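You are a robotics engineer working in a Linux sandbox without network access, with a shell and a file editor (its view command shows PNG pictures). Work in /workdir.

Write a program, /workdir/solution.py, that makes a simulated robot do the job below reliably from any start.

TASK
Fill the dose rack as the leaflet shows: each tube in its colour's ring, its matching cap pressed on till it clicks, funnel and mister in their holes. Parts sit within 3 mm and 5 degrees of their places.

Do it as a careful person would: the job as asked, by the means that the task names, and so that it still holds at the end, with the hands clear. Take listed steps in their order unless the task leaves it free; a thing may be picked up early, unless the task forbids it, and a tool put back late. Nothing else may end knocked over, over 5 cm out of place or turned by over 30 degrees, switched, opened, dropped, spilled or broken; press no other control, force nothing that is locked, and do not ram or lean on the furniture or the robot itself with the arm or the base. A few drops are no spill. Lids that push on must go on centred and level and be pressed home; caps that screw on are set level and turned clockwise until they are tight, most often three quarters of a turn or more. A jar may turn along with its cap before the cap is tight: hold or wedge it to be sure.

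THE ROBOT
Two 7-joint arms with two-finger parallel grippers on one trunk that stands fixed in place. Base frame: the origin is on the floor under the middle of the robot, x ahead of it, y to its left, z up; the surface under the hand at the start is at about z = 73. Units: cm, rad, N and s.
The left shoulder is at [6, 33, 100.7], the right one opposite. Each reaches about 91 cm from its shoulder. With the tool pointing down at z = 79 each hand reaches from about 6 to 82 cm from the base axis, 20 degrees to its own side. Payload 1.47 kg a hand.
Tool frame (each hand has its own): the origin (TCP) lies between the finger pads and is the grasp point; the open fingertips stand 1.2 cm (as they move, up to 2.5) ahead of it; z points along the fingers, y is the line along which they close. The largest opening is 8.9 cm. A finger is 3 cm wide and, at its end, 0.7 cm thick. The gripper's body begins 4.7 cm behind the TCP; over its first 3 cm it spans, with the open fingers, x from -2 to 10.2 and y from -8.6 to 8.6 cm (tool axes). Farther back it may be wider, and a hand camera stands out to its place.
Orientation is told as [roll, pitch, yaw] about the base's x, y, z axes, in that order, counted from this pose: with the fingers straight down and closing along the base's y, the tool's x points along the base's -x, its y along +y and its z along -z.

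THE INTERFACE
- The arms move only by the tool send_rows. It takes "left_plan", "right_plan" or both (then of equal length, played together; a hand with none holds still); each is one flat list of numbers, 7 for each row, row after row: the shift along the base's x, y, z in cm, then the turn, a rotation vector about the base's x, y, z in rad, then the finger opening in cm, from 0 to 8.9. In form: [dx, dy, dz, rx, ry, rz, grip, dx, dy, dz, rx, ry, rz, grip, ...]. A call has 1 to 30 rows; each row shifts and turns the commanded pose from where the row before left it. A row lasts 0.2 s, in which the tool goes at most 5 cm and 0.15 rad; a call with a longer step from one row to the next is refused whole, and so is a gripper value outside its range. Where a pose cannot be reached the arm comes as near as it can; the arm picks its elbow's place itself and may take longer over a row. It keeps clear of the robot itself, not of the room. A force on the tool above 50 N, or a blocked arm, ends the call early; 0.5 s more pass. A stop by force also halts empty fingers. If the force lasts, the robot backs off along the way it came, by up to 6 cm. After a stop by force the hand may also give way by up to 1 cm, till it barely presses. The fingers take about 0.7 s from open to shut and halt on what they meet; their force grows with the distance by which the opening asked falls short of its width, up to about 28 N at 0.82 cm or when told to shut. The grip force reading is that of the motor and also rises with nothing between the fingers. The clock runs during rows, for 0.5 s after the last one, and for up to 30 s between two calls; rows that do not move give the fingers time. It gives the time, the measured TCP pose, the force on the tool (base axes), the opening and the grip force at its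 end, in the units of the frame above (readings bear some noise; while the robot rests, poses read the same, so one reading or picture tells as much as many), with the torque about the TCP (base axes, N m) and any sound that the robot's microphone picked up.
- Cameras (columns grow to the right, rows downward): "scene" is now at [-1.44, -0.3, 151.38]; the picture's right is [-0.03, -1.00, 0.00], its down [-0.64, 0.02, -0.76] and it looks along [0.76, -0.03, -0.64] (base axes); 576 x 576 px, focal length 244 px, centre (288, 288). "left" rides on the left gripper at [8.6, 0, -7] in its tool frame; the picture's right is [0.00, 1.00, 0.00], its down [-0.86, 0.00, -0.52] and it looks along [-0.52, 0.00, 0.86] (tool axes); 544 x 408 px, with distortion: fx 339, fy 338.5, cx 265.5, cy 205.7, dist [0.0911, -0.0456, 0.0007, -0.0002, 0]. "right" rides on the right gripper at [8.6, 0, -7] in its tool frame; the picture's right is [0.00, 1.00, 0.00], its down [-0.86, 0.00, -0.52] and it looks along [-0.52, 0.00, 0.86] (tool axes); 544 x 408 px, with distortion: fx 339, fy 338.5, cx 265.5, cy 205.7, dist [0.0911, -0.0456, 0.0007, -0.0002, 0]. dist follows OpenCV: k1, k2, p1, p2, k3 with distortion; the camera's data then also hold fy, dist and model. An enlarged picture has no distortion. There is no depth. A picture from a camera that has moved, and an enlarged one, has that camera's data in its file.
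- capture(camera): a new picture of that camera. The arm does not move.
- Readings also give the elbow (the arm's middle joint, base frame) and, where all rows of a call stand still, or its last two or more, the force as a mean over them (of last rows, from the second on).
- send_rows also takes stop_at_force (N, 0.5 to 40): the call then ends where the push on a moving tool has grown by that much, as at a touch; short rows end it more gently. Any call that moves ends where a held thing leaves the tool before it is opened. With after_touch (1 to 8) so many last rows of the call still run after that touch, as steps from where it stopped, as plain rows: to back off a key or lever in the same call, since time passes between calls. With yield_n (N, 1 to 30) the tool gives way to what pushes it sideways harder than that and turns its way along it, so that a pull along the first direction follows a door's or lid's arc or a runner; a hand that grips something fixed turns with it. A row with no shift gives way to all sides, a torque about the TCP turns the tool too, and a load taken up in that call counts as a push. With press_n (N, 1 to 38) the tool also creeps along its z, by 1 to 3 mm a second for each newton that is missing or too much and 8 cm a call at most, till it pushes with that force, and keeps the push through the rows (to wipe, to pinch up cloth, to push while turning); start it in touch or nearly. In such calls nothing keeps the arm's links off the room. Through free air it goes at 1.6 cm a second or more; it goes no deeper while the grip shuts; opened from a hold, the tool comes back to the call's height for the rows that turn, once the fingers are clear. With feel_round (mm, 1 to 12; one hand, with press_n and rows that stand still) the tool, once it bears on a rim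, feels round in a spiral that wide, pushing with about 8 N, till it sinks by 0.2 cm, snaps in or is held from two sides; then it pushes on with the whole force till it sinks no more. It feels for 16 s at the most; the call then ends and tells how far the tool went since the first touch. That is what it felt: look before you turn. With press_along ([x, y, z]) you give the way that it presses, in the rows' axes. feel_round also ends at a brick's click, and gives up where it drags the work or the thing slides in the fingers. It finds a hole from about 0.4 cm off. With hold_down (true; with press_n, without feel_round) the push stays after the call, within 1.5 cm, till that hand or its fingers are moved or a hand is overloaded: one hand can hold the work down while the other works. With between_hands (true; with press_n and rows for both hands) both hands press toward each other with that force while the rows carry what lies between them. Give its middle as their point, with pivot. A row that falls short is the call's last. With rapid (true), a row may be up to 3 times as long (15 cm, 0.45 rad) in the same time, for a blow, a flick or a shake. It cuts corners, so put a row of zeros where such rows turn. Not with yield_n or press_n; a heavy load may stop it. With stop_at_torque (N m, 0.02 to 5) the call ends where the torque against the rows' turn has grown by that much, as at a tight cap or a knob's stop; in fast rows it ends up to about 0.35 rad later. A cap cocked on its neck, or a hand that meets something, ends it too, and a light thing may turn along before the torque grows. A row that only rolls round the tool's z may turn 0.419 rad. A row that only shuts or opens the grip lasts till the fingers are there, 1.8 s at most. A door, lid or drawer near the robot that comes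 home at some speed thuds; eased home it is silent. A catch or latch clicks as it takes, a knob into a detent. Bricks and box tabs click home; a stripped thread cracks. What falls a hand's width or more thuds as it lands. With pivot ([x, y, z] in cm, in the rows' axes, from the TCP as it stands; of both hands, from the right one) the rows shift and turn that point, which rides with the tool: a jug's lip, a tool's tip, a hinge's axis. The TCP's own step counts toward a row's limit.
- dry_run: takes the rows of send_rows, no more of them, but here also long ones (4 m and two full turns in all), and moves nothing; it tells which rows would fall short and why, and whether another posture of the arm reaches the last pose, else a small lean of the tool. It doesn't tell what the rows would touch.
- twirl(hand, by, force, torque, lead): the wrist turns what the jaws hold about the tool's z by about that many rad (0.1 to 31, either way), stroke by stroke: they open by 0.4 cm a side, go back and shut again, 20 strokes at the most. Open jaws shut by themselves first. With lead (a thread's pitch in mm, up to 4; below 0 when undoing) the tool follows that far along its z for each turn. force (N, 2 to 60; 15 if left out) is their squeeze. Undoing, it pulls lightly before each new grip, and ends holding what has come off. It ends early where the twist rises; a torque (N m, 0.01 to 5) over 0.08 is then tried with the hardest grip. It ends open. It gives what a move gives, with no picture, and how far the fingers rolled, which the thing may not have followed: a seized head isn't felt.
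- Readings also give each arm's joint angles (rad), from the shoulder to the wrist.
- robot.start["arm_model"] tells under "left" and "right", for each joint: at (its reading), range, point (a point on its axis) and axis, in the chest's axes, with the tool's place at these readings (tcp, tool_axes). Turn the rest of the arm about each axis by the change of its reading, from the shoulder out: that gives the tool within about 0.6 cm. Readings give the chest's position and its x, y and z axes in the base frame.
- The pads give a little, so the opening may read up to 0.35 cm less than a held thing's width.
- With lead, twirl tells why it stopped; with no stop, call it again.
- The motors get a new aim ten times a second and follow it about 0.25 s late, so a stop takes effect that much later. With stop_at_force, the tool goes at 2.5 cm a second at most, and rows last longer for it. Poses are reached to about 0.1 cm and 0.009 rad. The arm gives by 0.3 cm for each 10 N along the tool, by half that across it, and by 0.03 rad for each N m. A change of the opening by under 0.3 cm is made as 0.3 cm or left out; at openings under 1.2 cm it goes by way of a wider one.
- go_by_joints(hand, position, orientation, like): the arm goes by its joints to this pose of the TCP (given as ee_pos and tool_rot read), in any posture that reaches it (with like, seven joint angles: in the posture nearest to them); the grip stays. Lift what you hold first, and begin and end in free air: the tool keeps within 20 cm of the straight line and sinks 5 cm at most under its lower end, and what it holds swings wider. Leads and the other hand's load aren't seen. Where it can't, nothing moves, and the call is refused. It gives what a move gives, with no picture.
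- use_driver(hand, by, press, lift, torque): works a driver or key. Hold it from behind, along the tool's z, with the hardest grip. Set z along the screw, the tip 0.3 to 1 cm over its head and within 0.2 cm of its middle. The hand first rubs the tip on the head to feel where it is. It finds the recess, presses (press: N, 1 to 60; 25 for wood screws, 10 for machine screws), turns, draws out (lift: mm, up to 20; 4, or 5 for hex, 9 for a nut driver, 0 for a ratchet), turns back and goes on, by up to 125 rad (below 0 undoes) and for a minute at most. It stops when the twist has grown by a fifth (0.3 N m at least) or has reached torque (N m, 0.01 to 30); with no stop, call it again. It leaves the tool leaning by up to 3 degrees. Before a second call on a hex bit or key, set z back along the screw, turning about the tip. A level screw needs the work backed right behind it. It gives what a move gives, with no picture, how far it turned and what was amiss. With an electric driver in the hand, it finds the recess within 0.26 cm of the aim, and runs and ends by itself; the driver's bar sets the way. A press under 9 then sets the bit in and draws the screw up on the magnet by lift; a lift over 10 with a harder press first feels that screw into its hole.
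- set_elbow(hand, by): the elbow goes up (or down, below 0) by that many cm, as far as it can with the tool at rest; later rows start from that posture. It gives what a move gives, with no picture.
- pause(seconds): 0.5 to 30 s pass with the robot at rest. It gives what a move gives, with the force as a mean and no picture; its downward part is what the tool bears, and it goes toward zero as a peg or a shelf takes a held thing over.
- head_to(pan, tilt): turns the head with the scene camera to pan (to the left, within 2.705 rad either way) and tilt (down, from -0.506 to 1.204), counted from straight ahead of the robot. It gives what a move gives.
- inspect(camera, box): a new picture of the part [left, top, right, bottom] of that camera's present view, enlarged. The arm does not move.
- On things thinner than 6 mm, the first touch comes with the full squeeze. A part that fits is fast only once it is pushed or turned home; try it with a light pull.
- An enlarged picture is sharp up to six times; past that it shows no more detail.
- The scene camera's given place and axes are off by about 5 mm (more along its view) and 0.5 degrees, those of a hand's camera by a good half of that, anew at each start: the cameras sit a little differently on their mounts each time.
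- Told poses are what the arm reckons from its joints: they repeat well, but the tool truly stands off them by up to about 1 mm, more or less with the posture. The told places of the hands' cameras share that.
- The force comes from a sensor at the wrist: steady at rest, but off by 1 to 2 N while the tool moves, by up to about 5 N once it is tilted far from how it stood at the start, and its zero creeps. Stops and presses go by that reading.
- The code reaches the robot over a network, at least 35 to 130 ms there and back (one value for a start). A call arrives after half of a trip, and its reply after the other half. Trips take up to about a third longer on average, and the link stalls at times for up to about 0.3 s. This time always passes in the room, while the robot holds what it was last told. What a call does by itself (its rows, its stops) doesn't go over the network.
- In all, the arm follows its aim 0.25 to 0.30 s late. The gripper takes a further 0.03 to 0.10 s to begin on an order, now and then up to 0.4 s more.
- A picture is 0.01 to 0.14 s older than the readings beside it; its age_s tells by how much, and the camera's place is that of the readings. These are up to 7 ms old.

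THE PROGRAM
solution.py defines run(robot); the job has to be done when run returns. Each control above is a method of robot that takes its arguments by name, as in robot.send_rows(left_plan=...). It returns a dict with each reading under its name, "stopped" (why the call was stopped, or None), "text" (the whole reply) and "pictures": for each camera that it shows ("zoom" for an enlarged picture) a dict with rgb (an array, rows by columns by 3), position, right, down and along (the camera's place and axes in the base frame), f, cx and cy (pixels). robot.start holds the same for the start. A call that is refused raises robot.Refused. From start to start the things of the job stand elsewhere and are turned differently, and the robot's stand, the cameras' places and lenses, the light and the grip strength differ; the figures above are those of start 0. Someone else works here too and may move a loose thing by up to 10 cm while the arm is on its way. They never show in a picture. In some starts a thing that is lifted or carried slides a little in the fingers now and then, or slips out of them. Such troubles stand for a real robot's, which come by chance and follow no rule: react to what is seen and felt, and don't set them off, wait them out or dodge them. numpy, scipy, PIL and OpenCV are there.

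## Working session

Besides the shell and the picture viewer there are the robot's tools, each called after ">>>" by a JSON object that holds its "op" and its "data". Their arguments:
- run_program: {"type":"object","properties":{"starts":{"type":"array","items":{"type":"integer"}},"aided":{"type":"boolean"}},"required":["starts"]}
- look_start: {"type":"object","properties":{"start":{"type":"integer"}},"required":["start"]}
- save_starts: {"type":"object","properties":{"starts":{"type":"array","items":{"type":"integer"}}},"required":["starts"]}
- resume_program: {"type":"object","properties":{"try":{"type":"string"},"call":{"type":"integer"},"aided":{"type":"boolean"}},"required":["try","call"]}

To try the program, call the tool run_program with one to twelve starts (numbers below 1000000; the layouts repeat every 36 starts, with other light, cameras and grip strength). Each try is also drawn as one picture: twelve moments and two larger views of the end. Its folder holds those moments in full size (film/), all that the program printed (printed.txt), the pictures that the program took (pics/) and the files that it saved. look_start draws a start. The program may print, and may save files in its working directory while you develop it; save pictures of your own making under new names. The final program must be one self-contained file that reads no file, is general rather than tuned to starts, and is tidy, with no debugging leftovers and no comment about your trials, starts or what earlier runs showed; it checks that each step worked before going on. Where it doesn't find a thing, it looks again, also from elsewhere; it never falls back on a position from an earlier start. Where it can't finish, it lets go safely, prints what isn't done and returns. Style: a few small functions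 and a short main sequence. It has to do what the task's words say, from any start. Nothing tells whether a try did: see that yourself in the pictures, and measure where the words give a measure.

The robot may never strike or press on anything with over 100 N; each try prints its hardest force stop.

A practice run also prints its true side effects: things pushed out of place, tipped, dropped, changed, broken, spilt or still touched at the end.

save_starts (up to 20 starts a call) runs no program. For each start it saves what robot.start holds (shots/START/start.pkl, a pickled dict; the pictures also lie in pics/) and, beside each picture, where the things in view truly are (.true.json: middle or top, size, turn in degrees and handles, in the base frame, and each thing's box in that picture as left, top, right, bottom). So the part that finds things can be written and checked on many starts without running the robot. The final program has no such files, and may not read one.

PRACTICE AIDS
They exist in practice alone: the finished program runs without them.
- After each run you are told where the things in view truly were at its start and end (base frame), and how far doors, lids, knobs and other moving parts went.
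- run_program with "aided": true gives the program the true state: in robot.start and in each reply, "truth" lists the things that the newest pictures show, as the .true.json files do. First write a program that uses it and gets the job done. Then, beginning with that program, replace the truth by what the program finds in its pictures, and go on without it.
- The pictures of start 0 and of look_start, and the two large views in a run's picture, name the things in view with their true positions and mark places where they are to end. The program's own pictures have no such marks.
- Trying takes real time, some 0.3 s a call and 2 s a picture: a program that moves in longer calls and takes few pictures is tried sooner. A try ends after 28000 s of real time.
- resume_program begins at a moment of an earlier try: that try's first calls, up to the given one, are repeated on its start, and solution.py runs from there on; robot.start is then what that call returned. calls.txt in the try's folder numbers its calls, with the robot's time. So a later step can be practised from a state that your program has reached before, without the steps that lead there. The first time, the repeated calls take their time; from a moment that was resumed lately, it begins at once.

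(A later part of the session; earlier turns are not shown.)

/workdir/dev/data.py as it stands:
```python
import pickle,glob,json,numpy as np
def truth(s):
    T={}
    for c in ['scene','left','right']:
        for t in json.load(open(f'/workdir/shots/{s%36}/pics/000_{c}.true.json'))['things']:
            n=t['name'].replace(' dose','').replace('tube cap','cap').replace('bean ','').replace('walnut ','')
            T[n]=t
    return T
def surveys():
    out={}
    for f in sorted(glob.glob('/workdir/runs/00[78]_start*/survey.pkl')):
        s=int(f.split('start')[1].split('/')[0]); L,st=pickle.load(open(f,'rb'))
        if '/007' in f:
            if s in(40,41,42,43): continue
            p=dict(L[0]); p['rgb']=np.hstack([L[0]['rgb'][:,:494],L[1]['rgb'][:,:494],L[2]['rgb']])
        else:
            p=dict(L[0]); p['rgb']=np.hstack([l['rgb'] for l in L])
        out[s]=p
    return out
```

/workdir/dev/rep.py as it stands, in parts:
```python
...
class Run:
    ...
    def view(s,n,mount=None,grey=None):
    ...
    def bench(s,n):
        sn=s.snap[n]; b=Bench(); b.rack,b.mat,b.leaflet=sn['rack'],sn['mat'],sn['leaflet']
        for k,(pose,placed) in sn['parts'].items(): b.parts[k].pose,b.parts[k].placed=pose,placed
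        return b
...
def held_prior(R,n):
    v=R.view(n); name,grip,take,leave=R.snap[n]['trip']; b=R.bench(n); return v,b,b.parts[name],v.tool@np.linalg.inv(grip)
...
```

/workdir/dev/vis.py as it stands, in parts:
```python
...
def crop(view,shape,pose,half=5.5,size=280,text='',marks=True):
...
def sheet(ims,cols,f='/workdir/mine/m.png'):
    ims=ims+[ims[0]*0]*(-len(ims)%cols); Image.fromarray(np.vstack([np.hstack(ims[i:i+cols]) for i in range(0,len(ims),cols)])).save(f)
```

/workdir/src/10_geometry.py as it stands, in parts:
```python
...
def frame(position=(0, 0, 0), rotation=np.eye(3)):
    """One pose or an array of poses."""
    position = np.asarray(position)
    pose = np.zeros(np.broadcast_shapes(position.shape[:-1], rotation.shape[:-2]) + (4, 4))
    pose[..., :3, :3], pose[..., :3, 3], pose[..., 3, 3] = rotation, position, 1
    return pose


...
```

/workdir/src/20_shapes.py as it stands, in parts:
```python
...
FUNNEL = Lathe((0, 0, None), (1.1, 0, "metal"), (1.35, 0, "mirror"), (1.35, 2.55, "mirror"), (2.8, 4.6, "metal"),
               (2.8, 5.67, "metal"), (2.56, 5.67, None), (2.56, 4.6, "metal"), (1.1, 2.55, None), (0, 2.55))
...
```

```bash
cd /workdir && cat src/60_plan*
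```

```text
# ---------------------------------------------------------------- planning

class Space:
    """Height maps of the bench, widened by ever larger margins."""
    CELL, CORNER, MARGINS = .25, np.array([-10, -100]), (.25, .6, 1.2)

    def __init__(self, bench, *without):
        x, y = np.meshgrid(np.arange(520), np.arange(800), indexing="ij", sparse=True)
        x, y = x * self.CELL + self.CORNER[0], y * self.CELL + self.CORNER[1]
        places = np.stack(np.broadcast_arrays(x, y, TABLE), -1)
        ground = TABLE + MAT_THICKNESS * (margin_within(MAT, bench.mat, places) > -.3)
        things = np.where((x > 100) | (y < -84), 130, np.where(abs(y) > 70, TABLE + 6, 0)).astype(np.float32)
        points = np.vstack([*bench.clouds(*without), apply(bench.mat, MAT_STUDS)])
        np.maximum.at(things, self.cells(points), points[:, 2])
        self.maps = []
        for margin in self.MARGINS:
            disc = cv2.getStructuringElement(cv2.MORPH_ELLIPSE, (int(margin / self.CELL) * 2 + 3,) * 2)
            self.maps.append(np.maximum(cv2.dilate(things, disc) + .7 * margin, ground + .15 + .1 * margin))

    def cells(self, points):
        cells = np.clip(((points[..., :2] - self.CORNER) / self.CELL + .5).astype(int), 0, [519, 799])
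        return cells[..., 0], cells[..., 1]

    def cramp(self, arm, poses, points):
        """What it costs that the tool's points or the wrist come near things; infinite where they may touch."""
        wrist, forearm = (v[:, None] for v in arm.posture(poses)[:2])
        belly = np.vstack([circle(3.5, -4.5, 6), circle(5.5, -1, 6)])
        points = np.hstack([apply(poses, points), *(wrist - back * forearm + belly for back in (0, 7, 14))])
        cells = self.cells(points)
        return np.array([np.inf, 2.5, .7, 0])[sum((points[..., 2] > heights[cells]).all(1) for heights in self.maps)]


def grips_of(part):
    """Tool poses in a part's frame that hold it well between the pads, and what speaks against each."""
    radius, low, high = part.band
    tip = fingertip(2 * radius)
    pitches = np.radians([0, *np.outer([10, 20, 30, 40, 50, 65, 75, 90, 105, 115, 130, 140, 150], [1, -1]).ravel(), 180])
    pitch, height, bite = grid(pitches, steps(low - 1.3, high + 1.3, .8), [-.3, .2, .8, 1.5]).T
    rotation = turn(np.outer(pitch, [0, 1, 0])) @ FINGERS_DOWN
    grips = frame(np.outer(height, UP) + rotation[..., 2] * (bite - tip)[:, None], rotation)
    inverse = np.linalg.inv(grips)
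    x, _, z = np.moveaxis(apply(inverse, np.outer(np.arange(low + .05, high, .1), UP)), -1, 0)
    contact = .1 * np.sum((abs(x) < 1.4) & (z < tip - .1) & (z > tip - 4), 1)
    depth = -apply(inverse, part.shape.hull)[..., 2].min(1)
    good = (contact > .75) & (depth < 3.5)
    cost = 1.5 * (1 - np.minimum(contact / min(high - low, 2.4), 1)) + .25 * np.maximum(depth, 0)
    return grips[good], cost[good]


def aimed(pose, grip, like):
    """The tool's pose for a grip on a part at a pose, spun about the part's axis to be most like another."""
    tools = pose @ spins(720) @ grip
    return tools[np.argmax(np.sum(tools[:, :3, :3] * like[:3, :3], (1, 2)))]


def holds(space, arm, part, pose, grips, play):
    """For each grip on a part at a pose: the least cost of any spin, and the tool's pose for it."""
    tools = pose @ spins(48) @ grips[:, None]
    slant = abs(tools[..., 2, 1])
    costs = arm.strain(tools) + arm.strain(shifted(tools, 8 * UP)) / 2 + 15 * slant ** 2
    costs[(slant > .42) | (costs > costs.min(1, keepdims=True) + 9)] = np.inf
    within = np.isfinite(costs)
    points = gripper_points(2 * part.band[0] + play, fingertip(2 * part.band[0]))
    if within.any():
        costs[within] += np.concatenate([space.cramp(arm, some, points) for some in chunks(tools[within])])
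    best = np.arange(len(grips)), np.argmin(costs, 1)
    return costs[best], tools[best]


def viewpoints(space, arm, target, distance, count):
    """Tool poses that aim the hand's camera down at a point, from different sides."""
    leans = grid(steps(-.6, .6, .2), steps(-.6, .6, .2), [0])
    tools = tool_frame(np.zeros(3), leans[:, None], np.arange(24) * np.pi / 12).reshape(-1, 4, 4)
    tools = shifted(tools, target - rotate(tools, [HAND_CAMERA + distance * HAND_SIGHT])[:, 0])
    sights = rotate(tools, [HAND_SIGHT])[:, 0]
    costs = 3 * arm.strain(tools) + 3 * angle_between(sights, -UP) ** 2
    points = gripper_points(WIDE, fingertip(WIDE))
    costs[(space.cramp(arm, tools, points) > 0) | (apply(tools, points)[..., 2].min(1) < OVER_ALL)] = np.inf
    for _ in range(count):
        best = np.argmin(costs)
        if costs[best] < np.inf:
            yield tools[best]
        costs += (2 * np.exp(-(angle_between(sights, sights[best]) / .5) ** 2)
                  + 2 * np.exp(-(angle_between(tools[:, :3, 1], tools[best, :3, 1]) / 1.2) ** 2))


def spare_spot(bench, part):
    """The roomiest flat place in front of both arms."""
    spots = grid(np.arange(32, 60, 1.5), np.arange(-30, 31, 1.5), [TABLE])
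    others = np.vstack([cloud[::5] for cloud in bench.clouds(part)])
    room = cKDTree(others[:, :2]).query(spots[:, :2])[0]
    flat = abs(margin_within(MAT, bench.mat, spots)) > 5.5
    worth = np.minimum(room, 15) - .12 * abs(spots[:, 1]) - .15 * abs(spots[:, 0] - 41) - 99 * ~flat
    spot = spots[np.argmax(worth)]
    return np.array([*spot[:2], bench.level(spot)])


@dataclass
class Trip:
    cost: float
    arm: Arm
    part: Part
    grip: np.ndarray        # the tool in the part's frame
    take: np.ndarray        # the tool when it grips
    leave: np.ndarray       # the tool when it lets go
    stop: np.ndarray        # the part then; None if that is its place in the rack
    rolls: bool = False     # whether the fingertips only roll it along


class Planner:
    """Finds the trips that bring one part to its place: straight, or by way of a spare spot."""

    def __init__(self, bench, arms, part, without=()):
        self.bench, self.arms, self.part = bench, arms, part
        self.space = Space(bench, part, *without)
        self.grips, self.grip_costs = grips_of(part)

    def takes(self):
        """For each arm that can get at the part: its grips, their costs and the tool's poses.

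        Grips that have failed count against their like, and two failures call for the widest margin.
        """
        result, space = [], copy(self.space)
        if len(self.part.failures) > 1:
            space.maps = [space.maps[-1]] * len(space.maps)
        for arm in self.arms:
            costs, tools = holds(space, arm, self.part, self.part.pose, self.grips, GRASP_PLAY)
            for failed in self.part.failures:
                costs += 2 * (np.sum(tools[:, :3, :3] * failed[:3, :3], (1, 2)) > 2.9)
            good = np.isfinite(costs)
            if good.any():
                result.append((arm, self.grips[good], (costs + self.grip_costs)[good], tools[good]))
        return result

    def leaves(self, arm, stop, grips):
        if stop is not None:
            return holds(self.space, arm, self.part, stop, grips, GRASP_PLAY)
        costs, tools = holds(self.space, arm, self.part, self.bench.seat(self.part), grips, RELEASE_PLAY)
        camera = apply(grips, [HAND_CAMERA])[:, 0]
        blind = np.maximum(1 - np.hypot(camera[:, 0], camera[:, 1]) / 6.5, 0)
        askew = angle_between(grips[:, :3, 2], -UP) ** 2 * (12 if self.part.is_cap else 1)
        return costs + 14 * blind + askew, tools

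    def stops(self):
        """The rack and the spare poses, each with the cost of the trips still needed from there."""
        spot = spare_spot(self.bench, self.part)
        stops = [None] + [shifted(rest, spot) for tilt in self.part.tilts for rest in self.part.rests(tilt, 12)]
        costs = np.array([np.concatenate([self.leaves(arm, stop, self.grips)[0] + self.grip_costs / 2
                                          for arm in self.arms]) for stop in stops])
        legs = np.min(costs[:, None] + costs, -1) + 2.5
        remaining = np.r_[0, np.full(len(stops) - 1, np.inf)]
        for _ in range(3):
            remaining = np.minimum(remaining, np.min(legs + remaining, 1))
        return list(zip(stops, np.minimum(remaining, 99)))

    def trips(self, takes, stops):
        """The first trips, cheapest first."""
        trips = []
        for arm, grips, costs, tools in takes:
            for stop, rest in stops:
                more, leaves = self.leaves(arm, stop, grips)
                trips += [Trip(cost, arm, self.part, *poses, stop)
                          for cost, *poses in zip(costs + more + rest, grips, tools, leaves) if cost < np.inf]
        return sorted(trips, key=lambda trip: trip.cost)

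    def best(self, takes=None):
        takes = takes or self.takes()
        trips = self.trips(takes, [(None, 0)])
        if takes and (not trips or trips[0].cost > 5):
            trips = self.trips(takes, self.stops())
        return first_workable(trip for trip in trips if trip.cost < 99)

    def aside(self):
        takes = self.takes()
        return first_workable(self.trips(takes, self.stops()[1:])) if takes else None


def first_workable(trips):
    """The first trip whose poses the robot itself finds within reach."""
    refused = []
    for trip in trips:
        turns = np.array([trip.take, trip.leave])[:, :3, :3]
        if len(refused) < 12 and not any(arm is trip.arm and np.allclose(turns, other, atol=.1)
                                         for arm, other in refused):
            lifted = shifted(np.array([trip.take, trip.leave]), 8 * UP)
            if trip.arm.can_follow([lifted[0], trip.take, *lifted, trip.leave]):
                return trip
            refused.append((trip.arm, turns))
    return None


def clearing_trip(bench, arms, part):
    """A trip that takes a loose thing out of the way to a part."""
    loose = [other for other in bench.known() if other is not part and not other.placed and other.trips < MOST_TRIPS]
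    loose.sort(key=lambda other: np.linalg.norm(other.centre - part.centre))
    for group in [[other] for other in loose[:5]] + [loose[:count] for count in (2, 3, 4, 6, 18)]:
        if Planner(bench, arms, part, group).best():
            trip = next(filter(None, (Planner(bench, arms, other).aside() for other in group)), None)
            if trip:
                return trip
    return None


def rolling_way(bench, arms, part):
    """The way in which a lying part is free to roll to where it can be gripped, or None."""
    others = cKDTree(np.vstack(bench.clouds(part)))
    ways = [sense * unit(np.cross(UP, part.pose[:3, 2])) for sense in (1, -1) if abs(part.pose[2, 2]) < .5]
    for length in (1.5, 3, 4.5, 6):
        ways = [way for way in ways if others.query(part.cloud + length * way)[0].min() > .4]
        for way in ways:
            if Planner(bench, arms, replace(part, pose=shifted(part.pose, length * way)), [part]).best():
                return way
    return None


def rolling_trip(bench, arms, part):
    """A stroke of the shut fingertips over a part that lies too hemmed in to be gripped."""
    way = rolling_way(bench, arms, part)
    if way is None:
        return None
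    radius, low, high = part.band
    height, lean, yaw = grid(steps(low + .5, high - .5, 1), steps(-.9, .9, .1), [0, np.pi]).T
    takes = tool_frame(np.zeros(3), np.outer(lean, way), yaw + np.arctan2(way[1], way[0]))
    tops = apply(part.pose, np.outer(height, UP)) + (radius + .8) * UP
    takes = shifted(takes, tops - fingertip(0) * takes[:, :3, 2])
    leaves, stop = shifted(takes, STROKE * way), shifted(part.pose, STROKE / 2 * way)
    space, trips = Space(bench, part), []
    for arm in arms:
        costs = sum(arm.strain(tools) + space.cramp(arm, tools, gripper_points(0, fingertip(0)))
                    for tools in (takes, leaves)) + .5 * abs(height - part.shape.middle[2])
        trips += [Trip(cost, arm, part, np.linalg.inv(part.pose) @ take, take, leave, stop, True)
                  for cost, take, leave in zip(costs, takes, leaves) if cost < np.inf]
    return first_workable(sorted(trips, key=lambda trip: trip.cost))


def next_trip(bench, arms, stages):
    """The listed order holds unless a later part of the same stage is much easier to get."""
    for parts in map(bench.pending, stages):
        trips = []
        for part in sorted(parts, key=lambda part: margin_within(RACK, bench.rack, part.centre) < 0):
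            trips += filter(None, [Planner(bench, arms, part).best()])
            if trips and trips[-1].cost < 9:
                break
        trip = min(trips, key=lambda trip: trip.cost, default=None)
        for helping_trip in (clearing_trip, rolling_trip):
            trip = trip or next(filter(None, (helping_trip(bench, arms, part) for part in parts)), None)
        if trip:
            return trip
    return None
```

```bash
cd /workdir && cat src/70_cell* src/80_trips*
```

```text
# ---------------------------------------------------------------- getting about and looking

class Cell:
    """The robot at its bench: it gets about, and keeps what is known of the bench up to date."""

    def __init__(self, robot):
        self.robot, self.readings = robot, dict(robot.start)
        self.arms = [Arm(robot, self.readings, side) for side in ("left", "right")]
        self.cameras, self.bench, self.scene = Cameras(robot), Bench(), None

    def travel(self, arm, goal):
        """Goes up, across over whatever may stand on the table, and down; False if it had to stop."""
        points = arm.points
        start, end = raised(np.array([arm.pose, goal]), points, OVER_ALL)
        for limit in (99, 72, 66, 60):
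            inner = [shifted(pose, [min(limit - pose[0, 3], 0), 0, 0]) for pose in (start, end)]
            across = raised(arm.path([*inner, end], start=start), points, OVER_ALL)
            if self.bench.leaflet is None or self.bench.clear_of_leaflet(apply(across, points)):
                break
        return arm.follow(np.concatenate([arm.path([start]), across[1:], arm.path([goal], start=end)[1:]]))

    def park(self):
        for arm in self.arms:
            for _ in range(3):
                if arm.is_at(arm.park_pose(), 2):
                    arm.unwind()
                    break
                self.travel(arm, arm.park_pose())

    def look(self, arm):
        view = self.cameras.look(arm.side, self.scene)
        view.shade = HAND_SHADE
        view.fingers = [apply(arm.pose, finger_points(arm.opening, fingertip(arm.opening), .25))]
        return view

    def look_round(self, targets, distance, count):
        """So many views of each of a hand's targets, for one hand after the other."""
        views = []
        for arm, points in zip(self.arms, targets):
            arm.grip = WIDE
            for point in points:
                for pose in viewpoints(Space(self.bench), arm, point, distance, count):
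                    if arm.can_follow([pose]) and self.travel(arm, pose):
                        views.append(self.look(arm))
            self.park()
        return views

    def find_furnishings(self):
        """Finds the rack, the mat and the leaflet; the head turns a little for each new try."""
        for pan in (0, .15, -.15):
            self.readings.update(self.robot.head_to(pan=pan, tilt=.87))
            self.scene = self.cameras.look("scene")
            if self.bench.find_rack(self.scene) and self.bench.find_mat(self.scene):
                self.bench.find_leaflet(self.scene)
                return True
        return False

    def calibrate(self):
        """Shows the rack to all cameras till they agree on where it is."""
        for _ in range(3):
            self.park()
            if not self.find_furnishings():
                return False
            views = [*self.look_round([[self.bench.rack[:3, 3]]] * 2, 26, 3), self.scene]
            rack, misfit = self.cameras.calibrate(views, [self.bench.rack_in(view, 1)[0] for view in views])
            if misfit < 2:
                self.bench.set_rack(rack)
                return self.bench.find_mat(self.scene)
            self.cameras.mounts = dict.fromkeys(self.cameras.mounts, np.eye(4))
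        return False

    def survey(self):
        """Checks that everything is still where it was, and seeks what is not, ever more widely."""
        bench = self.bench
        self.park()
        self.scene = self.cameras.look("scene")
        if not (bench.track_rack(self.scene, .5) or self.find_furnishings()):
            return False
        bench.find_leaflet(self.scene)
        bench.forget(bench.gone(self.scene))
        for earlier, (spots, thresholds) in enumerate(SEARCHES):
            sought = [part for part in bench.parts.values() if part.pose is None and part.searches <= earlier]
            if sought:
                targets = [[np.array([bench.mat[0, 3] + x, y * arm.sign, TABLE]) for x, y in spots]
                           for arm in self.arms]
                bench.find_parts([self.scene, *self.look_round(targets, 42, 1)], sought, thresholds)
        return True


# ---------------------------------------------------------------- handling

def holding(trip):
    return trip.arm.grip == 0 and abs(trip.arm.opening - 2 * trip.part.band[0]) < .4


def set_held(trip, pose):
    """Notes that the part in the hand is at this pose."""
    trip.grip = np.linalg.inv(pose) @ trip.arm.pose
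    trip.arm.load = apply(np.linalg.inv(trip.grip), trip.part.shape.hull[::7])


def held_pose(trip):
    return trip.arm.pose @ np.linalg.inv(trip.grip)


def let_go(trip, play):
    trip.arm.set_grip(min(max(trip.arm.opening, 2 * trip.part.band[0]) + play, WIDE))
    trip.arm.load = np.empty((0, 3))


def descend(arm, goal, level, force):
    """Goes over the goal at this level, then gently down to it; False if it touched something first."""
    arm.move(raised(goal, arm.points, level), speed=2)
    return arm.move(goal, speed=.5, stop_at_force=force)


def approach(cell, trip, opening):
    """Looks at the part from close by, and brings the fingers to it if all is as planned."""
    arm, part, bench = trip.arm, trip.part, cell.bench
    arm.grip = opening
    lookout = raised(trip.take @ frame([0, 0, -4]), arm.points, OVER_LOOSE)
    if not (cell.travel(arm, lookout) and bench.confirm(cell.look(arm), part)):
        return False
    takes = shifted(aimed(part.pose, trip.grip, trip.take), np.outer([0, .15, .3, .45], UP))
    points = gripper_points(opening - .3, fingertip(2 * part.band[0]))
    takes = takes[Space(bench, part).cramp(arm, takes, points) < np.inf]
    return len(takes) > 0 and descend(arm, takes[0], OVER_LOOSE, 5) and arm.is_at(takes[0], .4)


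def roll(cell, trip):
    """Touches the top of a lying part and strokes across it; the next survey finds where it went."""
    arm = trip.arm
    if not approach(cell, trip, 0):
        return False
    touched = not arm.move(shifted(arm.pose, -1.5 * UP), speed=.25, stop_at_force=3)
    if touched:
        arm.move(shifted(arm.pose, (trip.leave - trip.take)[:3, 3]), speed=.25, press_n=6, press_along=(-UP).tolist())
    arm.move(shifted(arm.pose, UP), speed=.25)
    cell.bench.forget([trip.part])
    return touched


def fetch(cell, trip):
    """Grips the part; False if it is not in the fingers."""
    arm, part = trip.arm, trip.part
    if not approach(cell, trip, 2 * part.band[0] + GRASP_PLAY):
        return False
    arm.set_grip(0)
    if not holding(trip):
        let_go(trip, GRASP_PLAY)
        return False
    across = arm.pose[:3, 1]
    set_held(trip, shifted(part.pose, across * ((arm.pose[:3, 3] - part.centre) @ across)))
    return arm.move(shifted(arm.pose, cell.bench.sidestep(part.cloud)), speed=.5)


def measure_grip(view, trip):
    """Sees how the part sits in the fingers now; False if it is not made out."""
    shape, tool, pose = trip.part.shape, trip.arm.pose, held_pose(trip)
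    axes = tool[:3, :3]
    view.screen([])
    steady, match = best_fit([view], shape, pose[None], [.3, .2, .15, .005, .01, .005], axes)
    slides = grid(steps(-1, 1, .5), [0], steps(-1, 2, .5), [0], steps(-.45, .45, .15), [0])
    poses = nudged(pose, slides @ np.kron(np.eye(2), axes.T), apply(tool, 1.5 * UP))
    slid, better = best_fit([view], shape, promising(view, shape, poses, 12), [.5, .2, .5, .01, .1, .01], axes)
    pose, match = (slid, better) if better > match + .03 + .08 * distance(shape, steady, slid) else (steady, match)
    if match > .07:
        set_held(trip, pose)
    return match > .07


def sight_seat(cell, trip):
    """Measures the held part and its place in one picture; gives that place, or None."""
    bench, part, view = cell.bench, trip.part, cell.look(trip.arm)
    if not measure_grip(view, trip):
        return None
    part.pose = held_pose(trip)
    rack, share = bench.rack_in(view, .3)
    if share < .4:
        return None
    tube = bench.tube_of(part)
    if tube is None:
        return rack @ part.slot
    view.screen(bench.clouds(tube) + view.fingers)
    poses = fit([view], tube.shape, (rack @ tube.slot)[None], [.06, .06, .01, .004, .004, .004], reaches=(.3, .15, .08))
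    if agreement(view, tube.shape, poses)[0] < .3:
        return bench.forget([tube])
    return poses[0] @ np.linalg.inv(tube.slot) @ part.slot


def gap(trip, seat):
    """How far the held part still is from its seat, along the way in."""
    return (held_pose(trip)[:3, 3] - seat[:3, 3]) @ seat[:3, 2]


def over(trip, seat, height):
    """The tool's pose that holds the part so far out of its seat."""
    return aimed(seat @ frame(height * UP), trip.grip, trip.leave)


def as_planned(trip, seat):
    """Whether the gripper will be where room for it was found, when the part is seated."""
    points = trip.arm.points[trip.arm.points[:, 2] > -11]
    return np.linalg.norm(apply(over(trip, seat, 0), points) - apply(trip.leave, points), axis=1).max() < 1


def press(trip, seat, force, **options):
    rows = np.tile([0, 0, 0, 0, 0, 0, trip.arm.grip], (8, 1))
    trip.arm.send(rows, press_n=force, press_along=(-seat[:3, 2]).tolist(), **options)


def push_in(trip, seat):
    """Lowers the held part into its seat by feel, and presses a cap till it clicks; True if it is home."""
    arm, part = trip.arm, trip.part
    arm.sounds = ""
    arm.move(over(trip, seat, part.sunk + .3), over(trip, seat, -.9), speed=.3, stop_at_force=4)
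    if holding(trip) and abs(gap(trip, seat) - part.sunk) < .4:
        press(trip, seat, 8, feel_round=4)
    if holding(trip) and .3 < gap(trip, seat) < part.sunk - .3:
        press(trip, seat, 10)
    for force in (16, 27, 38):
        if not (holding(trip) and -.8 < gap(trip, seat) < .45):
            break
        if not part.is_cap:
            return True
        press(trip, seat, force)
        if "snap" in arm.sounds:
            return True
    return "snap" in arm.sounds


def insert(cell, trip):
    """Brings the held part to its place, measuring from above and again from close by; True if it is home."""
    arm, part = trip.arm, trip.part
    if not cell.travel(arm, raised(trip.leave, arm.points, OVER_ALL)):
        return False
    seat = sight_seat(cell, trip)
    if seat is None or not as_planned(trip, seat) or not descend(arm, over(trip, seat, part.sunk + .6), OVER_ALL, 4):
        return False
    seat = sight_seat(cell, trip)
    if seat is None or not as_planned(trip, seat):
        return False
    if push_in(trip, seat):
        return True
    arm.move(shifted(arm.pose, (part.sunk + 1 - gap(trip, seat)) * seat[:3, 2]), speed=.5)
    return False


def set_down(cell, trip):
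    """Sets the held part on the table, as gently as a touch."""
    arm = trip.arm
    if holding(trip) and cell.travel(arm, raised(trip.leave, arm.points, OVER_ALL)):
        measure_grip(cell.look(arm), trip)
    leave = aimed(trip.stop, trip.grip, trip.leave)
    if holding(trip) and descend(arm, shifted(leave, .6 * UP), OVER_ALL, 3):
        arm.move(shifted(arm.pose, -6 * UP), speed=.25, stop_at_force=3)
    trip.part.pose = cell.bench.settled(trip.part, held_pose(trip))
    if not holding(trip):
        cell.bench.forget([trip.part])
    let_go(trip, GRASP_PLAY)


def deliver(cell, trip):
    """Takes the held part where the trip leads; plans anew if that fails, and last puts it back."""
    arm, part, bench = trip.arm, trip.part, cell.bench
    planned, back = trip, replace(trip, leave=trip.take, stop=part.pose)
    for attempts_left in (2, 1, 0):
        if trip.stop is not None:
            break
        if insert(cell, trip):
            part.placed, part.pose = True, bench.seat(part)
            let_go(trip, RELEASE_PLAY)
            return True
        back.grip, takes = trip.grip, [(arm, trip.grip[None], np.zeros(1), arm.pose[None])]
        trip = holding(trip) and attempts_left and Planner(bench, cell.arms, part).best(takes) or back
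    set_down(cell, trip)
    return trip is planned


def work(cell, stages):
    """Makes trips till these stages are done. Parts for which there is no trip are sought afresh, once."""
    bench = cell.bench
    for _ in range(2):
        while cell.survey() and (trip := next_trip(bench, cell.arms, stages)):
            trip.part.trips += 1
            if not (roll(cell, trip) if trip.rolls else fetch(cell, trip) and deliver(cell, trip)):
                trip.part.failures.append(trip.take)
        if not bench.left_over(stages):
            break
        bench.forget(bench.left_over(stages))


def run(robot):
    cell = Cell(robot)
    if cell.calibrate():
        for count in range(len(STAGES)):
            work(cell, STAGES[:count + 1])
    cell.park()
    names = [part.name for part in cell.bench.left_over(STAGES)]
    print("Not done: " + ", ".join(names) if names else "The rack is filled.")
```

```bash
cd /workdir && cat dev/sh.sh dev/tail.py dev/build.sh dev/rep.py; ls runs 2>/dev/null | tail -20; ls
```

```text
show () 
{ 
    awk -v a=$2 -v b=$3 '{n=substr($1,2)+0} n>=a&&n<=b' runs/$1/log.txt | cut -c1-${4:-250}
}


# ======== development logging (not in the final program)
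import pickle as _pk, time as _tm, traceback as _tb
np.set_printoptions(precision=2, suppress=True, linewidth=200)
_LOG = []; _ST = {'n': 0, 't0': _tm.time(), 'time': 0, 'out': []}
def _say(*a):
    line = f"[{_ST['n']} t{_ST['time']:.0f} r{_tm.time()-_ST['t0']:.0f}] " + ' '.join(str(x) for x in a)
    _ST['out'].append(line)
    if _ST.get('echo'): print(line, flush=True)
def _pp(P):
    if P is None: return 'None'
    z = P[:3, 2]; return f"{P[:3,3]} tilt{np.degrees(np.arccos(np.clip(z[2],-1,1))):.1f} az{np.degrees(np.arctan2(z[1],z[0])):.0f}"
class _Rec:
    def __init__(s, r):
        s.r = r; s.start = r.start; s.Refused = r.Refused
    def __getattr__(s, name):
        def call(**kw):
            _ST['n'] += 1
            if _ST['time'] > 1700: raise KeyboardInterrupt('dev time limit')
            try: rep = getattr(s.r, name)(**kw)
            except s.Refused as e:
                _LOG.append((name, kw, str(e))); _say('REFUSED', name, e); raise
            keep = dict(rep)
            if keep.get('pictures'): keep['pictures'] = {k: {**v, 'rgb': None} for k, v in keep['pictures'].items()}
            _LOG.append((name, kw, keep)); _ST['time'] = rep.get('time', _ST['time'])
            if 'truth' in rep: _ST['truth'] = rep['truth']
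            if name == 'dry_run' and 'fall short' in rep['text'] or name == 'dry_run' and _ST.setdefault('dry', 0) < 2: _ST['dry'] = _ST.get('dry', 0) + 1; _say('   dry', rep['text'][:260].replace('\n', ' | '))
            if name == 'go_by_joints': _say('   UNWIND', kw['hand'], rep[kw['hand'] + '_joint angles'])
            if name == 'send_rows':
                h = 'left' if 'left_plan' in kw else 'right'; o = {k: v for k, v in kw.items() if 'plan' not in k and k != 'press_along'}
                extra = [l[:150] for l in rep['text'].splitlines() if not l.startswith(('time', 'left_', 'right_', 'chest', 'head ', 'truth')) and 'as much as was asked' not in l and 'joints allow' not in l and 'stops so far' not in l]
                if o or rep['stopped'] or extra: _say('   send', h[0], o, 'STOP' if rep['stopped'] else '', rep[h + '_ee_pos'], 'F', rep[h + '_ft_force'], 'o', rep[h + '_opening'], extra)
            return rep
        return call
def _wrap(owner, name, after):
    f = owner[name] if isinstance(owner, dict) else getattr(owner, name)
    def g(*a, **k):
        r = f(*a, **k); after(r, *a, **k); return r
    if isinstance(owner, dict): owner[name] = g
    else: setattr(owner, name, g)
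_G = globals(); _FITS = []
_wrap(_G, 'best_fit', lambda r, *a, **k: _FITS.append(r))
_wrap(Cameras, 'calibrate', lambda r, s, *a: _say('calibrated', _pp(r[0]), 'misfit', round(r[1], 2), {k: (m[:3, 3], 1000 * Rotation.from_matrix(m[:3, :3]).as_rotvec()) for k, m in s.mounts.items()}))
_wrap(Bench, 'find_mat', lambda r, s, v: _say('mat', r, _pp(s.mat), 'rack', _pp(s.rack)))
def _leaf(r, s, v):
    if 'leaf' not in _ST or abs(_ST['leaf'] - s.leaflet).max() > .5: _say('LEAFLET' + ('-MOVED' if _ST['n'] > 45 else ''), _pp(s.leaflet)); _ST['leaf'] = s.leaflet
_wrap(Bench, 'find_leaflet', _leaf)
_wrap(Bench, 'find_part', lambda r, s, v, p: _say('  find', p.name, len(v), _pp(r[0]), round(r[1], 2)))
_wrap(Bench, 'rack_in', lambda r, s, v, d: _say('  rack', v.camera[0], _pp(r[0]), round(r[1], 2)))
_wrap(Bench, 'gone', lambda r, s, v: r and _say('  GONE', v.camera, [p.name for p in r]))
_wrap(Bench, 'refit', lambda r, *a: _ST.update(refit=r))
_wrap(Bench, 'confirm', lambda r, s, v, p: _say('  confirm', r, _pp(_ST['refit'][0]), round(_ST['refit'][1], 2)))
_wrap(_G, 'next_trip', lambda t, b, a, st: (t or b.left_over(st) or len(st) == 6) and _say('TRIP', ('none', [p.name for p in b.left_over(st)]) if t is None else f"{t.part.name} {t.arm.side} c{t.cost:.1f} beta{np.degrees(np.arctan2(-t.grip[0,2],-t.grip[2,2])):.0f} grip{t.grip[:3,3]} from {_pp(t.part.pose)} stop {_pp(t.stop)}"))
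_wrap(_G, 'fetch', lambda r, c, t: _say('  fetch', r, t.arm.opening, _pp(np.linalg.inv(t.grip))))
_wrap(_G, 'measure_grip', lambda r, v, t: _say('  grip', r, *[f"{_pp(np.linalg.inv(t.arm.pose) @ f[0])} {f[1]:.2f} |" for f in _FITS[-2:]]))
_wrap(_G, 'sight_seat', lambda r, c, t: _say('  seat', _pp(r), 'held', _pp(held_pose(t))))
_wrap(_G, 'push_in', lambda r, t, s: _say('  INSERT', r, 'gap', round(gap(t, s), 2), _pp(held_pose(t))))
_wrap(_G, 'as_planned', lambda r, t, s: r or _say('  STRAYED'))
_wrap(_G, 'descend', lambda r, *a: r or _say('  TOUCHED'))
_wrap(Cell, 'travel', lambda r, *a: r or _say('  TRAVELFAIL'))
_wrap(_G, 'set_down', lambda r, c, t: _say('  set down', _pp(t.part.pose)))
_SNAP = {}
_wrap(Cell, '__init__', lambda r, s, robot: _ST.update(cell=s))
def _snap(v, s, name, *a):
    b = _ST['cell'].bench
    _SNAP[_ST['n']] = dict(camera=name, mount=s.mounts[name].copy(), grey=s.greys[name], rack=b.rack, mat=b.mat, leaflet=b.leaflet, parts={p.name: (p.pose, p.placed) for p in b.parts.values()}, trip=_ST.get('trip') and (_ST['trip'].part.name, _ST['trip'].grip, _ST['trip'].take, _ST['trip'].leave))
_wrap(Cameras, 'look', _snap)
_wrap(_G, 'roll', lambda r, c, t: _say('  ROLL', r))
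for _n in ('approach', 'sight_seat', 'set_down'):
    _G[_n] = (lambda f: lambda c, t, *a: (_ST.update(trip=t), f(c, t, *a))[1])(_G[_n])
_run = run
def run(robot):
    try: _run(_Rec(robot))
    except BaseException: _say(_tb.format_exc()); print(_tb.format_exc()[-900:])
    finally:
        if not _ST.get('echo'):
            open('log.txt', 'w').write('\n'.join(_ST['out']) + '\n')
            st = dict(robot.start); _pk.dump((st, _LOG, _SNAP), open('replies.pkl', 'wb'))
#!/bin/sh
# dev/build.sh [final] : concatenates src into solution.py
cd /workdir; cat src/*.py > solution.py; [ "$1" = final ] || cat ${TAIL:-dev/tail.py} >> solution.py
python -c "import ast;ast.parse(open('/workdir/solution.py').read())" && wc -l solution.py
exec(open('/workdir/dev/vis.py').read())
import pickle,re,os
np.set_printoptions(precision=2,suppress=True,linewidth=200)
def pp(P):
    z=P[:3,2]; return f"{P[:3,3]} tilt{np.degrees(np.arccos(np.clip(z[2],-1,1))):.1f} az{np.degrees(np.arctan2(z[1],z[0])):.0f}"
class Run:
    def __init__(s,name):
        s.dir=glob.glob(f'/workdir/runs/{name}*')[0] if not os.path.isdir('/workdir/runs/'+name) else '/workdir/runs/'+name
        d=pickle.load(open(s.dir+'/replies.pkl','rb')); s.start,s.log=d[:2]; s.snap=d[2] if len(d)>2 else None
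        s.files={int(os.path.basename(f).split('_')[0]):f for f in glob.glob(s.dir+'/pics/*zoom.png')}
        s.num={}; k=0
        zs=sorted(s.files); 
        for i,(name,kw,rep) in enumerate(s.log):
            if name=='inspect' and k<len(zs): s.num[i+1]=zs[k]; k+=1
    def pic(s,n):
        name,kw,rep=s.log[n-1]; p=dict(rep['pictures']['zoom']); p['rgb']=np.array(Image.open(s.files[s.num[n]]).convert('RGB')); return p
    def readings(s,n):
        r=dict(s.start)
        for name,kw,rep in s.log[:n]:
            if isinstance(rep,dict) and name not in('dry_run',): r.update({k:v for k,v in rep.items() if k!='pictures'})
        return r
    def arm(s,n,side=None): return Arm(None,s.readings(n),side or s.log[n-1][1]['camera'])
    def view(s,n,mount=None,grey=None):
        cam=s.log[n-1][1]['camera']; p=s.pic(n)
        if cam=='scene':
            t=[s.pic(n-2),s.pic(n-1),p]; p={**t[0],'rgb':np.hstack([x['rgb'] for x in t])}
        sn=s.snap[n] if s.snap else s.cams[cam]
        v=View(cam,p,sn['mount'] if mount is None else mount,sn['grey'] if grey is None else grey)
        if cam!='scene':
            a=s.arm(n); v.shade=.4; v.tool=a.pose; v.fingers=[apply(a.pose,finger_points(a.opening,fingertip(a.opening),.25))]
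        return v
    def bench(s,n):
        sn=s.snap[n]; b=Bench(); b.rack,b.mat,b.leaflet=sn['rack'],sn['mat'],sn['leaflet']
        for k,(pose,placed) in sn['parts'].items(): b.parts[k].pose,b.parts[k].placed=pose,placed
        return b
class Stop(BaseException): pass
class Replay:
    class Refused(Exception): pass
    def __init__(s,run,upto): s.R,s.n,s.upto,s.start=run,0,upto,run.start
    def __getattr__(s,name):
        def call(**kw):
            s.n+=1
            if s.n>s.upto: raise Stop()
            nm,k,rep=s.R.log[s.n-1]; assert nm==name,(s.n,nm,name)
            if isinstance(rep,str): raise s.Refused(rep)
            return {**rep,'pictures':{'zoom':s.R.pic(s.n)}} if name=='inspect' else rep
        return call
def hsv_stats(v,shape,P,out,key=''):
    pts,w,paint=shape.skin(P[None],v.eye); px,d=v.project(pts); ok=((w>.15)&v.sees(px,d))[0]
    hsv=cv2.cvtColor(v.sample(px[0]).reshape(1,-1,3),cv2.COLOR_RGB2HSV)[0]
    for name,pt in PAINTS.items():
        m=ok&(paint==pt).all(1)
        if m.sum()>3 and name!='plug':
            h=(hsv[m,0]-pt[0]+180)%360-180+pt[0]; out.setdefault((name,key),[]).append([np.median(h),np.median(hsv[m,1]),np.median(hsv[m,2])])
def show_stats(out):
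    for k,v in sorted(out.items()):
        q=np.percentile(v,[3,50,97],axis=0).T; print(f'{k[0]:7}{k[1]:10} n{len(v):3} h',q[0].round(),'s',q[1],'v',q[2],PAINTS[k[0]])
def held_prior(R,n):
    v=R.view(n); name,grip,take,leave=R.snap[n]['trip']; b=R.bench(n); return v,b,b.parts[name],v.tool@np.linalg.inv(grip)
def gamma(v):
    import copy; v=copy.copy(v); v.rgb=np.clip(v.rgb,0,9)**.7*1.1; return v
def looks(R,a=0,b=1e9): return [n for n in sorted(R.snap) if a<=n<=b and R.snap[n]['camera']!='scene' and R.arm(n).opening<8.5]
014_start25
014_start33
015_start110
015_start112
015_start115
015_start116
015_start120
015_start121
015_start124
015_start126
016_start0
017_start0
018_start157
018_start163
018_start166
018_start170
018_start171
018_start172
018_start174
018_start175
dev
mine
pics
runs
shots
solution.py
src
start0
```

```bash
cd /workdir && . dev/sh.sh; show 018_start175 425 480 260; cat dev/vis.py | head -40; ls runs/018_start175 runs/018_start175/film | head -40
```

```text
[449 t872 r1373]   find funnel 9 [ 69.27 -51.3   74.23] tilt72.6 az-105 0.43
[449 t872 r1413]   find funnel 9 [ 69.27 -51.3   74.23] tilt72.6 az-105 0.43
[450 t872 r1436] TRIP funnel right c5.7 beta-50 grip[-1.52  0.    6.04] from [ 69.27 -51.3   74.23] tilt72.6 az-105 stop [41.  16.5 73. ] tilt0.0 az0
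[452 t908 r1441]   confirm True [ 70.44 -51.72  74.25] tilt72.5 az-106 0.82
[454 t915 r1446]    send r {'stop_at_force': 5}  [68.97, -56.92, 77.59] F [0.3, -0.9, -0.1] o 6.88 []
[455 t917 r1449]   fetch True 5.55 [3.71 0.   5.16] tilt130.0 az-180
[457 t923 r1462]   grip True [ 3.61 -0.13  5.23] tilt130.0 az179 0.84 | [ 3.63 -0.14  5.21] tilt130.0 az179 0.85 |
[459 t931 r1475]    send r {'stop_at_force': 3}  [42.19, 15.23, 79.64] F [0.1, -0.8, -0.6] o 5.55 []
[460 t932 r1477]    send r {'stop_at_force': 3} STOP [42.16, 15.28, 79.16] F [0.2, -0.7, -0.4] o 5.55 []
[461 t933 r1479]   set down [40.99 16.5  73.  ] tilt0.0 az0
[465 t939 r1485]   rack s [61.   -3.63 76.95] tilt2.0 az-174 0.82
[466 t939 r1486] TRIP funnel right c1.5 beta10 grip[0.12 0.   6.91] from [40.99 16.5  73.  ] tilt0.0 az0 stop None
[469 t949 r1495]   confirm True [42.02 15.89 73.01] tilt0.0 az-61 0.25
[471 t954 r1498]    send r {'stop_at_force': 5}  [42.13, 15.83, 79.92] F [0.0, -0.8, -0.1] o 6.88 []
[473 t957 r1501]   fetch False 6.92 [-1.08  0.    6.82] tilt170.0 az0
[477 t962 r1506]   rack s [60.98 -3.62 76.99] tilt2.0 az-173 0.81
[478 t962 r1508] TRIP funnel right c1.5 beta10 grip[0.12 0.   6.91] from [42.02 15.89 73.01] tilt0.0 az-61 stop None
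[480 t969 r1513]   confirm True [42.58 15.14 73.  ] tilt0.0 az-106 0.25
import glob,json,sys,time
from PIL import Image
sys.path.insert(0,'/workdir/dev')
from data import truth,surveys
for f in sorted(glob.glob('/workdir/src/*.py')): exec(compile(open(f).read(),f,'exec'))
def loadpic(f):
    p=json.load(open(f[:-4]+'.json')); im=np.array(Image.open(f).convert('RGB'))
    if 'dist' in p:
        K=np.array([[p['f'],0,p['cx']-.5],[0,p['fy'],p['cy']-.5],[0,0,1]]); K2=K.copy(); K2[1,1]=p['f']
        im=cv2.undistort(im,K,np.array(p['dist'],float),None,K2)
    p['rgb']=im; return p
def canvas(view,k=1): return cv2.resize(np.clip(view.rgb*120,0,255).astype(np.uint8),None,fx=k,fy=k,interpolation=cv2.INTER_CUBIC)
def draw(im,view,shape,pose,k=1,text=None,col=(0,255,255)):
    m=match_edges(view,shape,pose[None],.1); px=view.project(m.points[0])[0]
    for p,s,sh,q,o,sl in zip(px,m.seen[0],m.shown[0],m.quality[0],m.offsets[0],m.slack[0]):
        if sh and abs(p).max()<5000: cv2.circle(im,tuple(((p+.5)*k*16-8).astype(int)),int(10*max(1,k/1.5)),(col if q>.3 and abs(o)<sl else (255,0,255)) if s else (0,0,255),-1,cv2.LINE_AA,4)
    if text:
        p=view.project(apply(pose,shape.middle))[0]*k
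        cv2.putText(im,text,(int(p[0])-20,int(p[1])+45),0,.4,(255,255,255),1,cv2.LINE_AA)
def survey_view(s,S={}):
    if not S: S.update(surveys())
    p=S[s]; v=View("scene",p,np.eye(4),1.)
    g=np.median(v.sample(v.project(grid(np.arange(32,42),np.arange(-35,35),[73]))[0]),0)
    v=View("scene",p,np.eye(4),g); T=truth(s); b=Bench()
    R,sc=b.find_board(v,RACK,'walnut',77.5,np.arange(72)*np.pi/36,[2,2,1,.03,.03,.2])
    r=T['rack']; d=np.array(r['centre'])+1.75*R[:3,2]-R[:3,3]
    v=View("scene",p,frame(v.pose[:3,:3].T@d),g); b.rack=shifted(R,d); b.find_mat_and_leaflet(v)
    return v,b,T
def crop(view,shape,pose,half=5.5,size=280,text='',marks=True):
    p,d=view.project(apply(pose,shape.middle)); h=half*view.f/d; k=size/(2*h)
    import copy
    v=copy.copy(view); A=np.array([[k,0,(size-1)/2-k*p[0]],[0,k,(size-1)/2-k*p[1]]])
    im=cv2.warpAffine(np.clip(view.rgb*130,0,255).astype(np.uint8),A,(size,size),flags=cv2.INTER_CUBIC)
    if marks:
        m=match_edges(view,shape,pose[None],.1); px=view.project(m.points[0])[0]@A[:,:2].T+A[:,2]
        for p,s,sh,q,o,sl in zip(px,m.seen[0],m.shown[0],m.quality[0],m.offsets[0],m.slack[0]):
            if sh and abs(p).max()<5000: cv2.circle(im,tuple((p*16).astype(int)),12,((0,255,255) if q>.4 and abs(o)<sl else (255,0,255)) if s else (0,0,255),-1,cv2.LINE_AA,4)
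    cv2.putText(im,text,(3,12),0,.42,(255,255,0),1,cv2.LINE_AA); return im
def sheet(ims,cols,f='/workdir/mine/m.png'):
    ims=ims+[ims[0]*0]*(-len(ims)%cols); Image.fromarray(np.vstack([np.hstack(ims[i:i+cols]) for i in range(0,len(ims),cols)])).save(f)
runs/018_start175:
calls.txt
film
film.png
log.txt
pics
printed.txt
replies.pkl
solution.py

runs/018_start175/film:
00_0s.png
01_38s.png
02_109s.png
03_167s.png
04_211s.png
05_265s.png
06_372s.png
07_464s.png
08_579s.png
09_715s.png
10_1002s.png
11_1120s.png
```

```bash
cd /workdir && cat > dev/t_175.py <<'E'
exec(open('/workdir/dev/rep.py').read())
R=Run('018_start175')
print(sorted(n for n in R.snap if 440<n<500))
ims=[]
for n in (457,465,469):
    v=R.view(n); b=R.bench(n)
    P=frame([41,16.5,73.])
    if n==457:
        v,b,p,P=held_prior(R,n)
    ims.append(crop(v,FUNNEL,P,half=12,size=500,text=str(n),marks=True))
sheet(ims,3)
for i in range(457,463): 
    nm,kw,rep=R.log[i-1]; print(i,nm,{k:(np.array(v).reshape(-1,7).sum(0) if 'plan' in k else v) for k,v in kw.items()}, rep['right_ee_pos'] if isinstance(rep,dict) and 'right_ee_pos' in rep else '', rep.get('right_tool_rot'), rep.get('right_ft_force'), rep.get('right_opening'), [l for l in rep['text'].splitlines() if l.startswith('heard')])
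E
python dev/t_175.py
```

```text
[442, 445, 448, 452, 457, 465, 469, 477, 480, 488, 491]
457 inspect {'camera': 'right', 'box': [0, 0, 544, 408]}  None None None []
458 send_rows {'right_plan': array([ 0.02, -0.31,  0.05, -0.01,  0.01,  0.  ,  0.  ])} [42.14, 15.22, 93.17] [0.025, -0.873, 2.339] [0.0, -0.5, -0.5] 5.55 []
459 send_rows {'right_plan': array([  0.02,   0.06, -13.45,   0.  ,  -0.  ,  -0.  ,   0.  ]), 'stop_at_force': 3} [42.19, 15.23, 79.64] [0.025, -0.873, 2.339] [0.1, -0.8, -0.6] 5.55 []
460 send_rows {'right_plan': array([ 0.,  0., -6.,  0.,  0.,  0.,  0.]), 'stop_at_force': 3} [42.16, 15.28, 79.16] [0.025, -0.873, 2.339] [0.2, -0.7, -0.4] 5.55 []
461 send_rows {'right_plan': array([0. , 0. , 0. , 0. , 0. , 0. , 6.9])} [42.16, 15.28, 79.15] [0.025, -0.873, 2.339] [0.2, -0.7, -0.4] 6.88 []
462 send_rows {'right_plan': array([-10.16, -69.28,  22.85,  -0.91,  -0.34,  -0.89, 179.4 ])} [32.05, -54.05, 102.01] [0.0, 0.002, 1.335] [0.5, -0.7, -0.4] 6.88 []
```

View /workdir/mine/m.png

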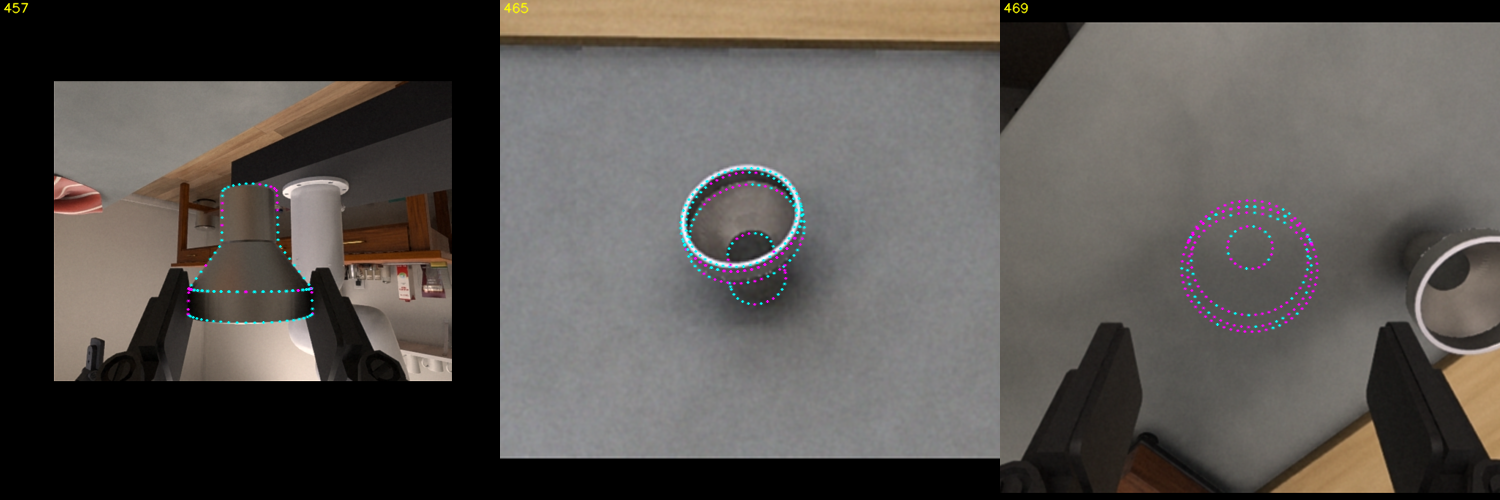

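```bash
cd /workdir && cat > dev/t_conf.py <<'E'
import glob,re,sys,collections
import numpy as np
out=collections.defaultdict(list)
for pre in sys.argv[1:]:
  for d in sorted(glob.glob(f'runs/{pre}*')):
    name=None
    try: L=open(d+'/log.txt').read().splitlines()
    except: continue
    for i,l in enumerate(L):
        m=re.search(r'TRIP (\w+( tube| cap)?) (left|right)',l)
        if m: name=m[1]
        m=re.search(r'confirm (True|False) .* ([\d.]+)$',l)
        if m:
            nxt=[x for x in L[i+1:i+8] if 'fetch' in x or 'ROLL' in x]
            ok=bool(nxt) and 'True' in nxt[0]
            out[(name.split()[-1],m[1],ok)].append((float(m[2]),d[5:],l.split()[0][1:],name))
for k,v in sorted(out.items()):
    v.sort(); print(k,len(v),np.percentile([x[0] for x in v],[0,2,10,50,100]).round(2),v[:4] if k[2] else v[-4:])
E
python dev/t_conf.py 011 013 014 015 018
```

```text
('cap', 'True', False) 8 [0.75 0.75 0.75 0.84 0.94] [(0.86, '018_start172', '152', 'orange cap'), (0.9, '018_start170', '173', 'purple cap'), (0.92, '013_start25', '360', 'yellow cap'), (0.94, '018_start170', '116', 'white cap')]
('cap', 'True', True) 209 [0.54 0.57 0.72 0.87 0.98] [(0.54, '013_start1', '293', 'blue cap'), (0.56, '014_start20', '343', 'blue cap'), (0.56, '014_start21', '337', 'blue cap'), (0.56, '018_start174', '357', 'blue cap')]
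('funnel', 'True', False) 9 [0.21 0.21 0.22 0.25 0.33] [(0.26, '018_start175', '504', 'funnel'), (0.26, '018_start175', '537', 'funnel'), (0.3, '018_start175', '548', 'funnel'), (0.33, '018_start175', '559', 'funnel')]
('funnel', 'True', True) 30 [0.77 0.78 0.82 0.88 0.93] [(0.77, '018_start170', '398', 'funnel'), (0.78, '011_start6', '422', 'funnel'), (0.79, '011_start3', '348', 'funnel'), (0.82, '018_start175', '452', 'funnel')]
('mister', 'True', True) 38 [0.61 0.61 0.65 0.74 0.86] [(0.61, '013_start25', '417', 'mister'), (0.61, '015_start124', '344', 'mister'), (0.62, '014_start25', '397', 'mister'), (0.64, '015_start115', '393', 'mister')]
('tube', 'True', False) 13 [0.75 0.75 0.77 0.79 0.83] [(0.8, '015_start121', '141', 'orange tube'), (0.81, '015_start121', '105', 'orange tube'), (0.83, '013_start25', '206', 'blue tube'), (0.83, '015_start121', '123', 'orange tube')]
('tube', 'True', True) 237 [0.51 0.68 0.76 0.86 0.97] [(0.51, '011_start6', '254', 'pink tube'), (0.58, '014_start21', '265', 'blue tube'), (0.61, '014_start20', '253', 'blue tube'), (0.63, '013_start20', '214', 'blue tube')]
```

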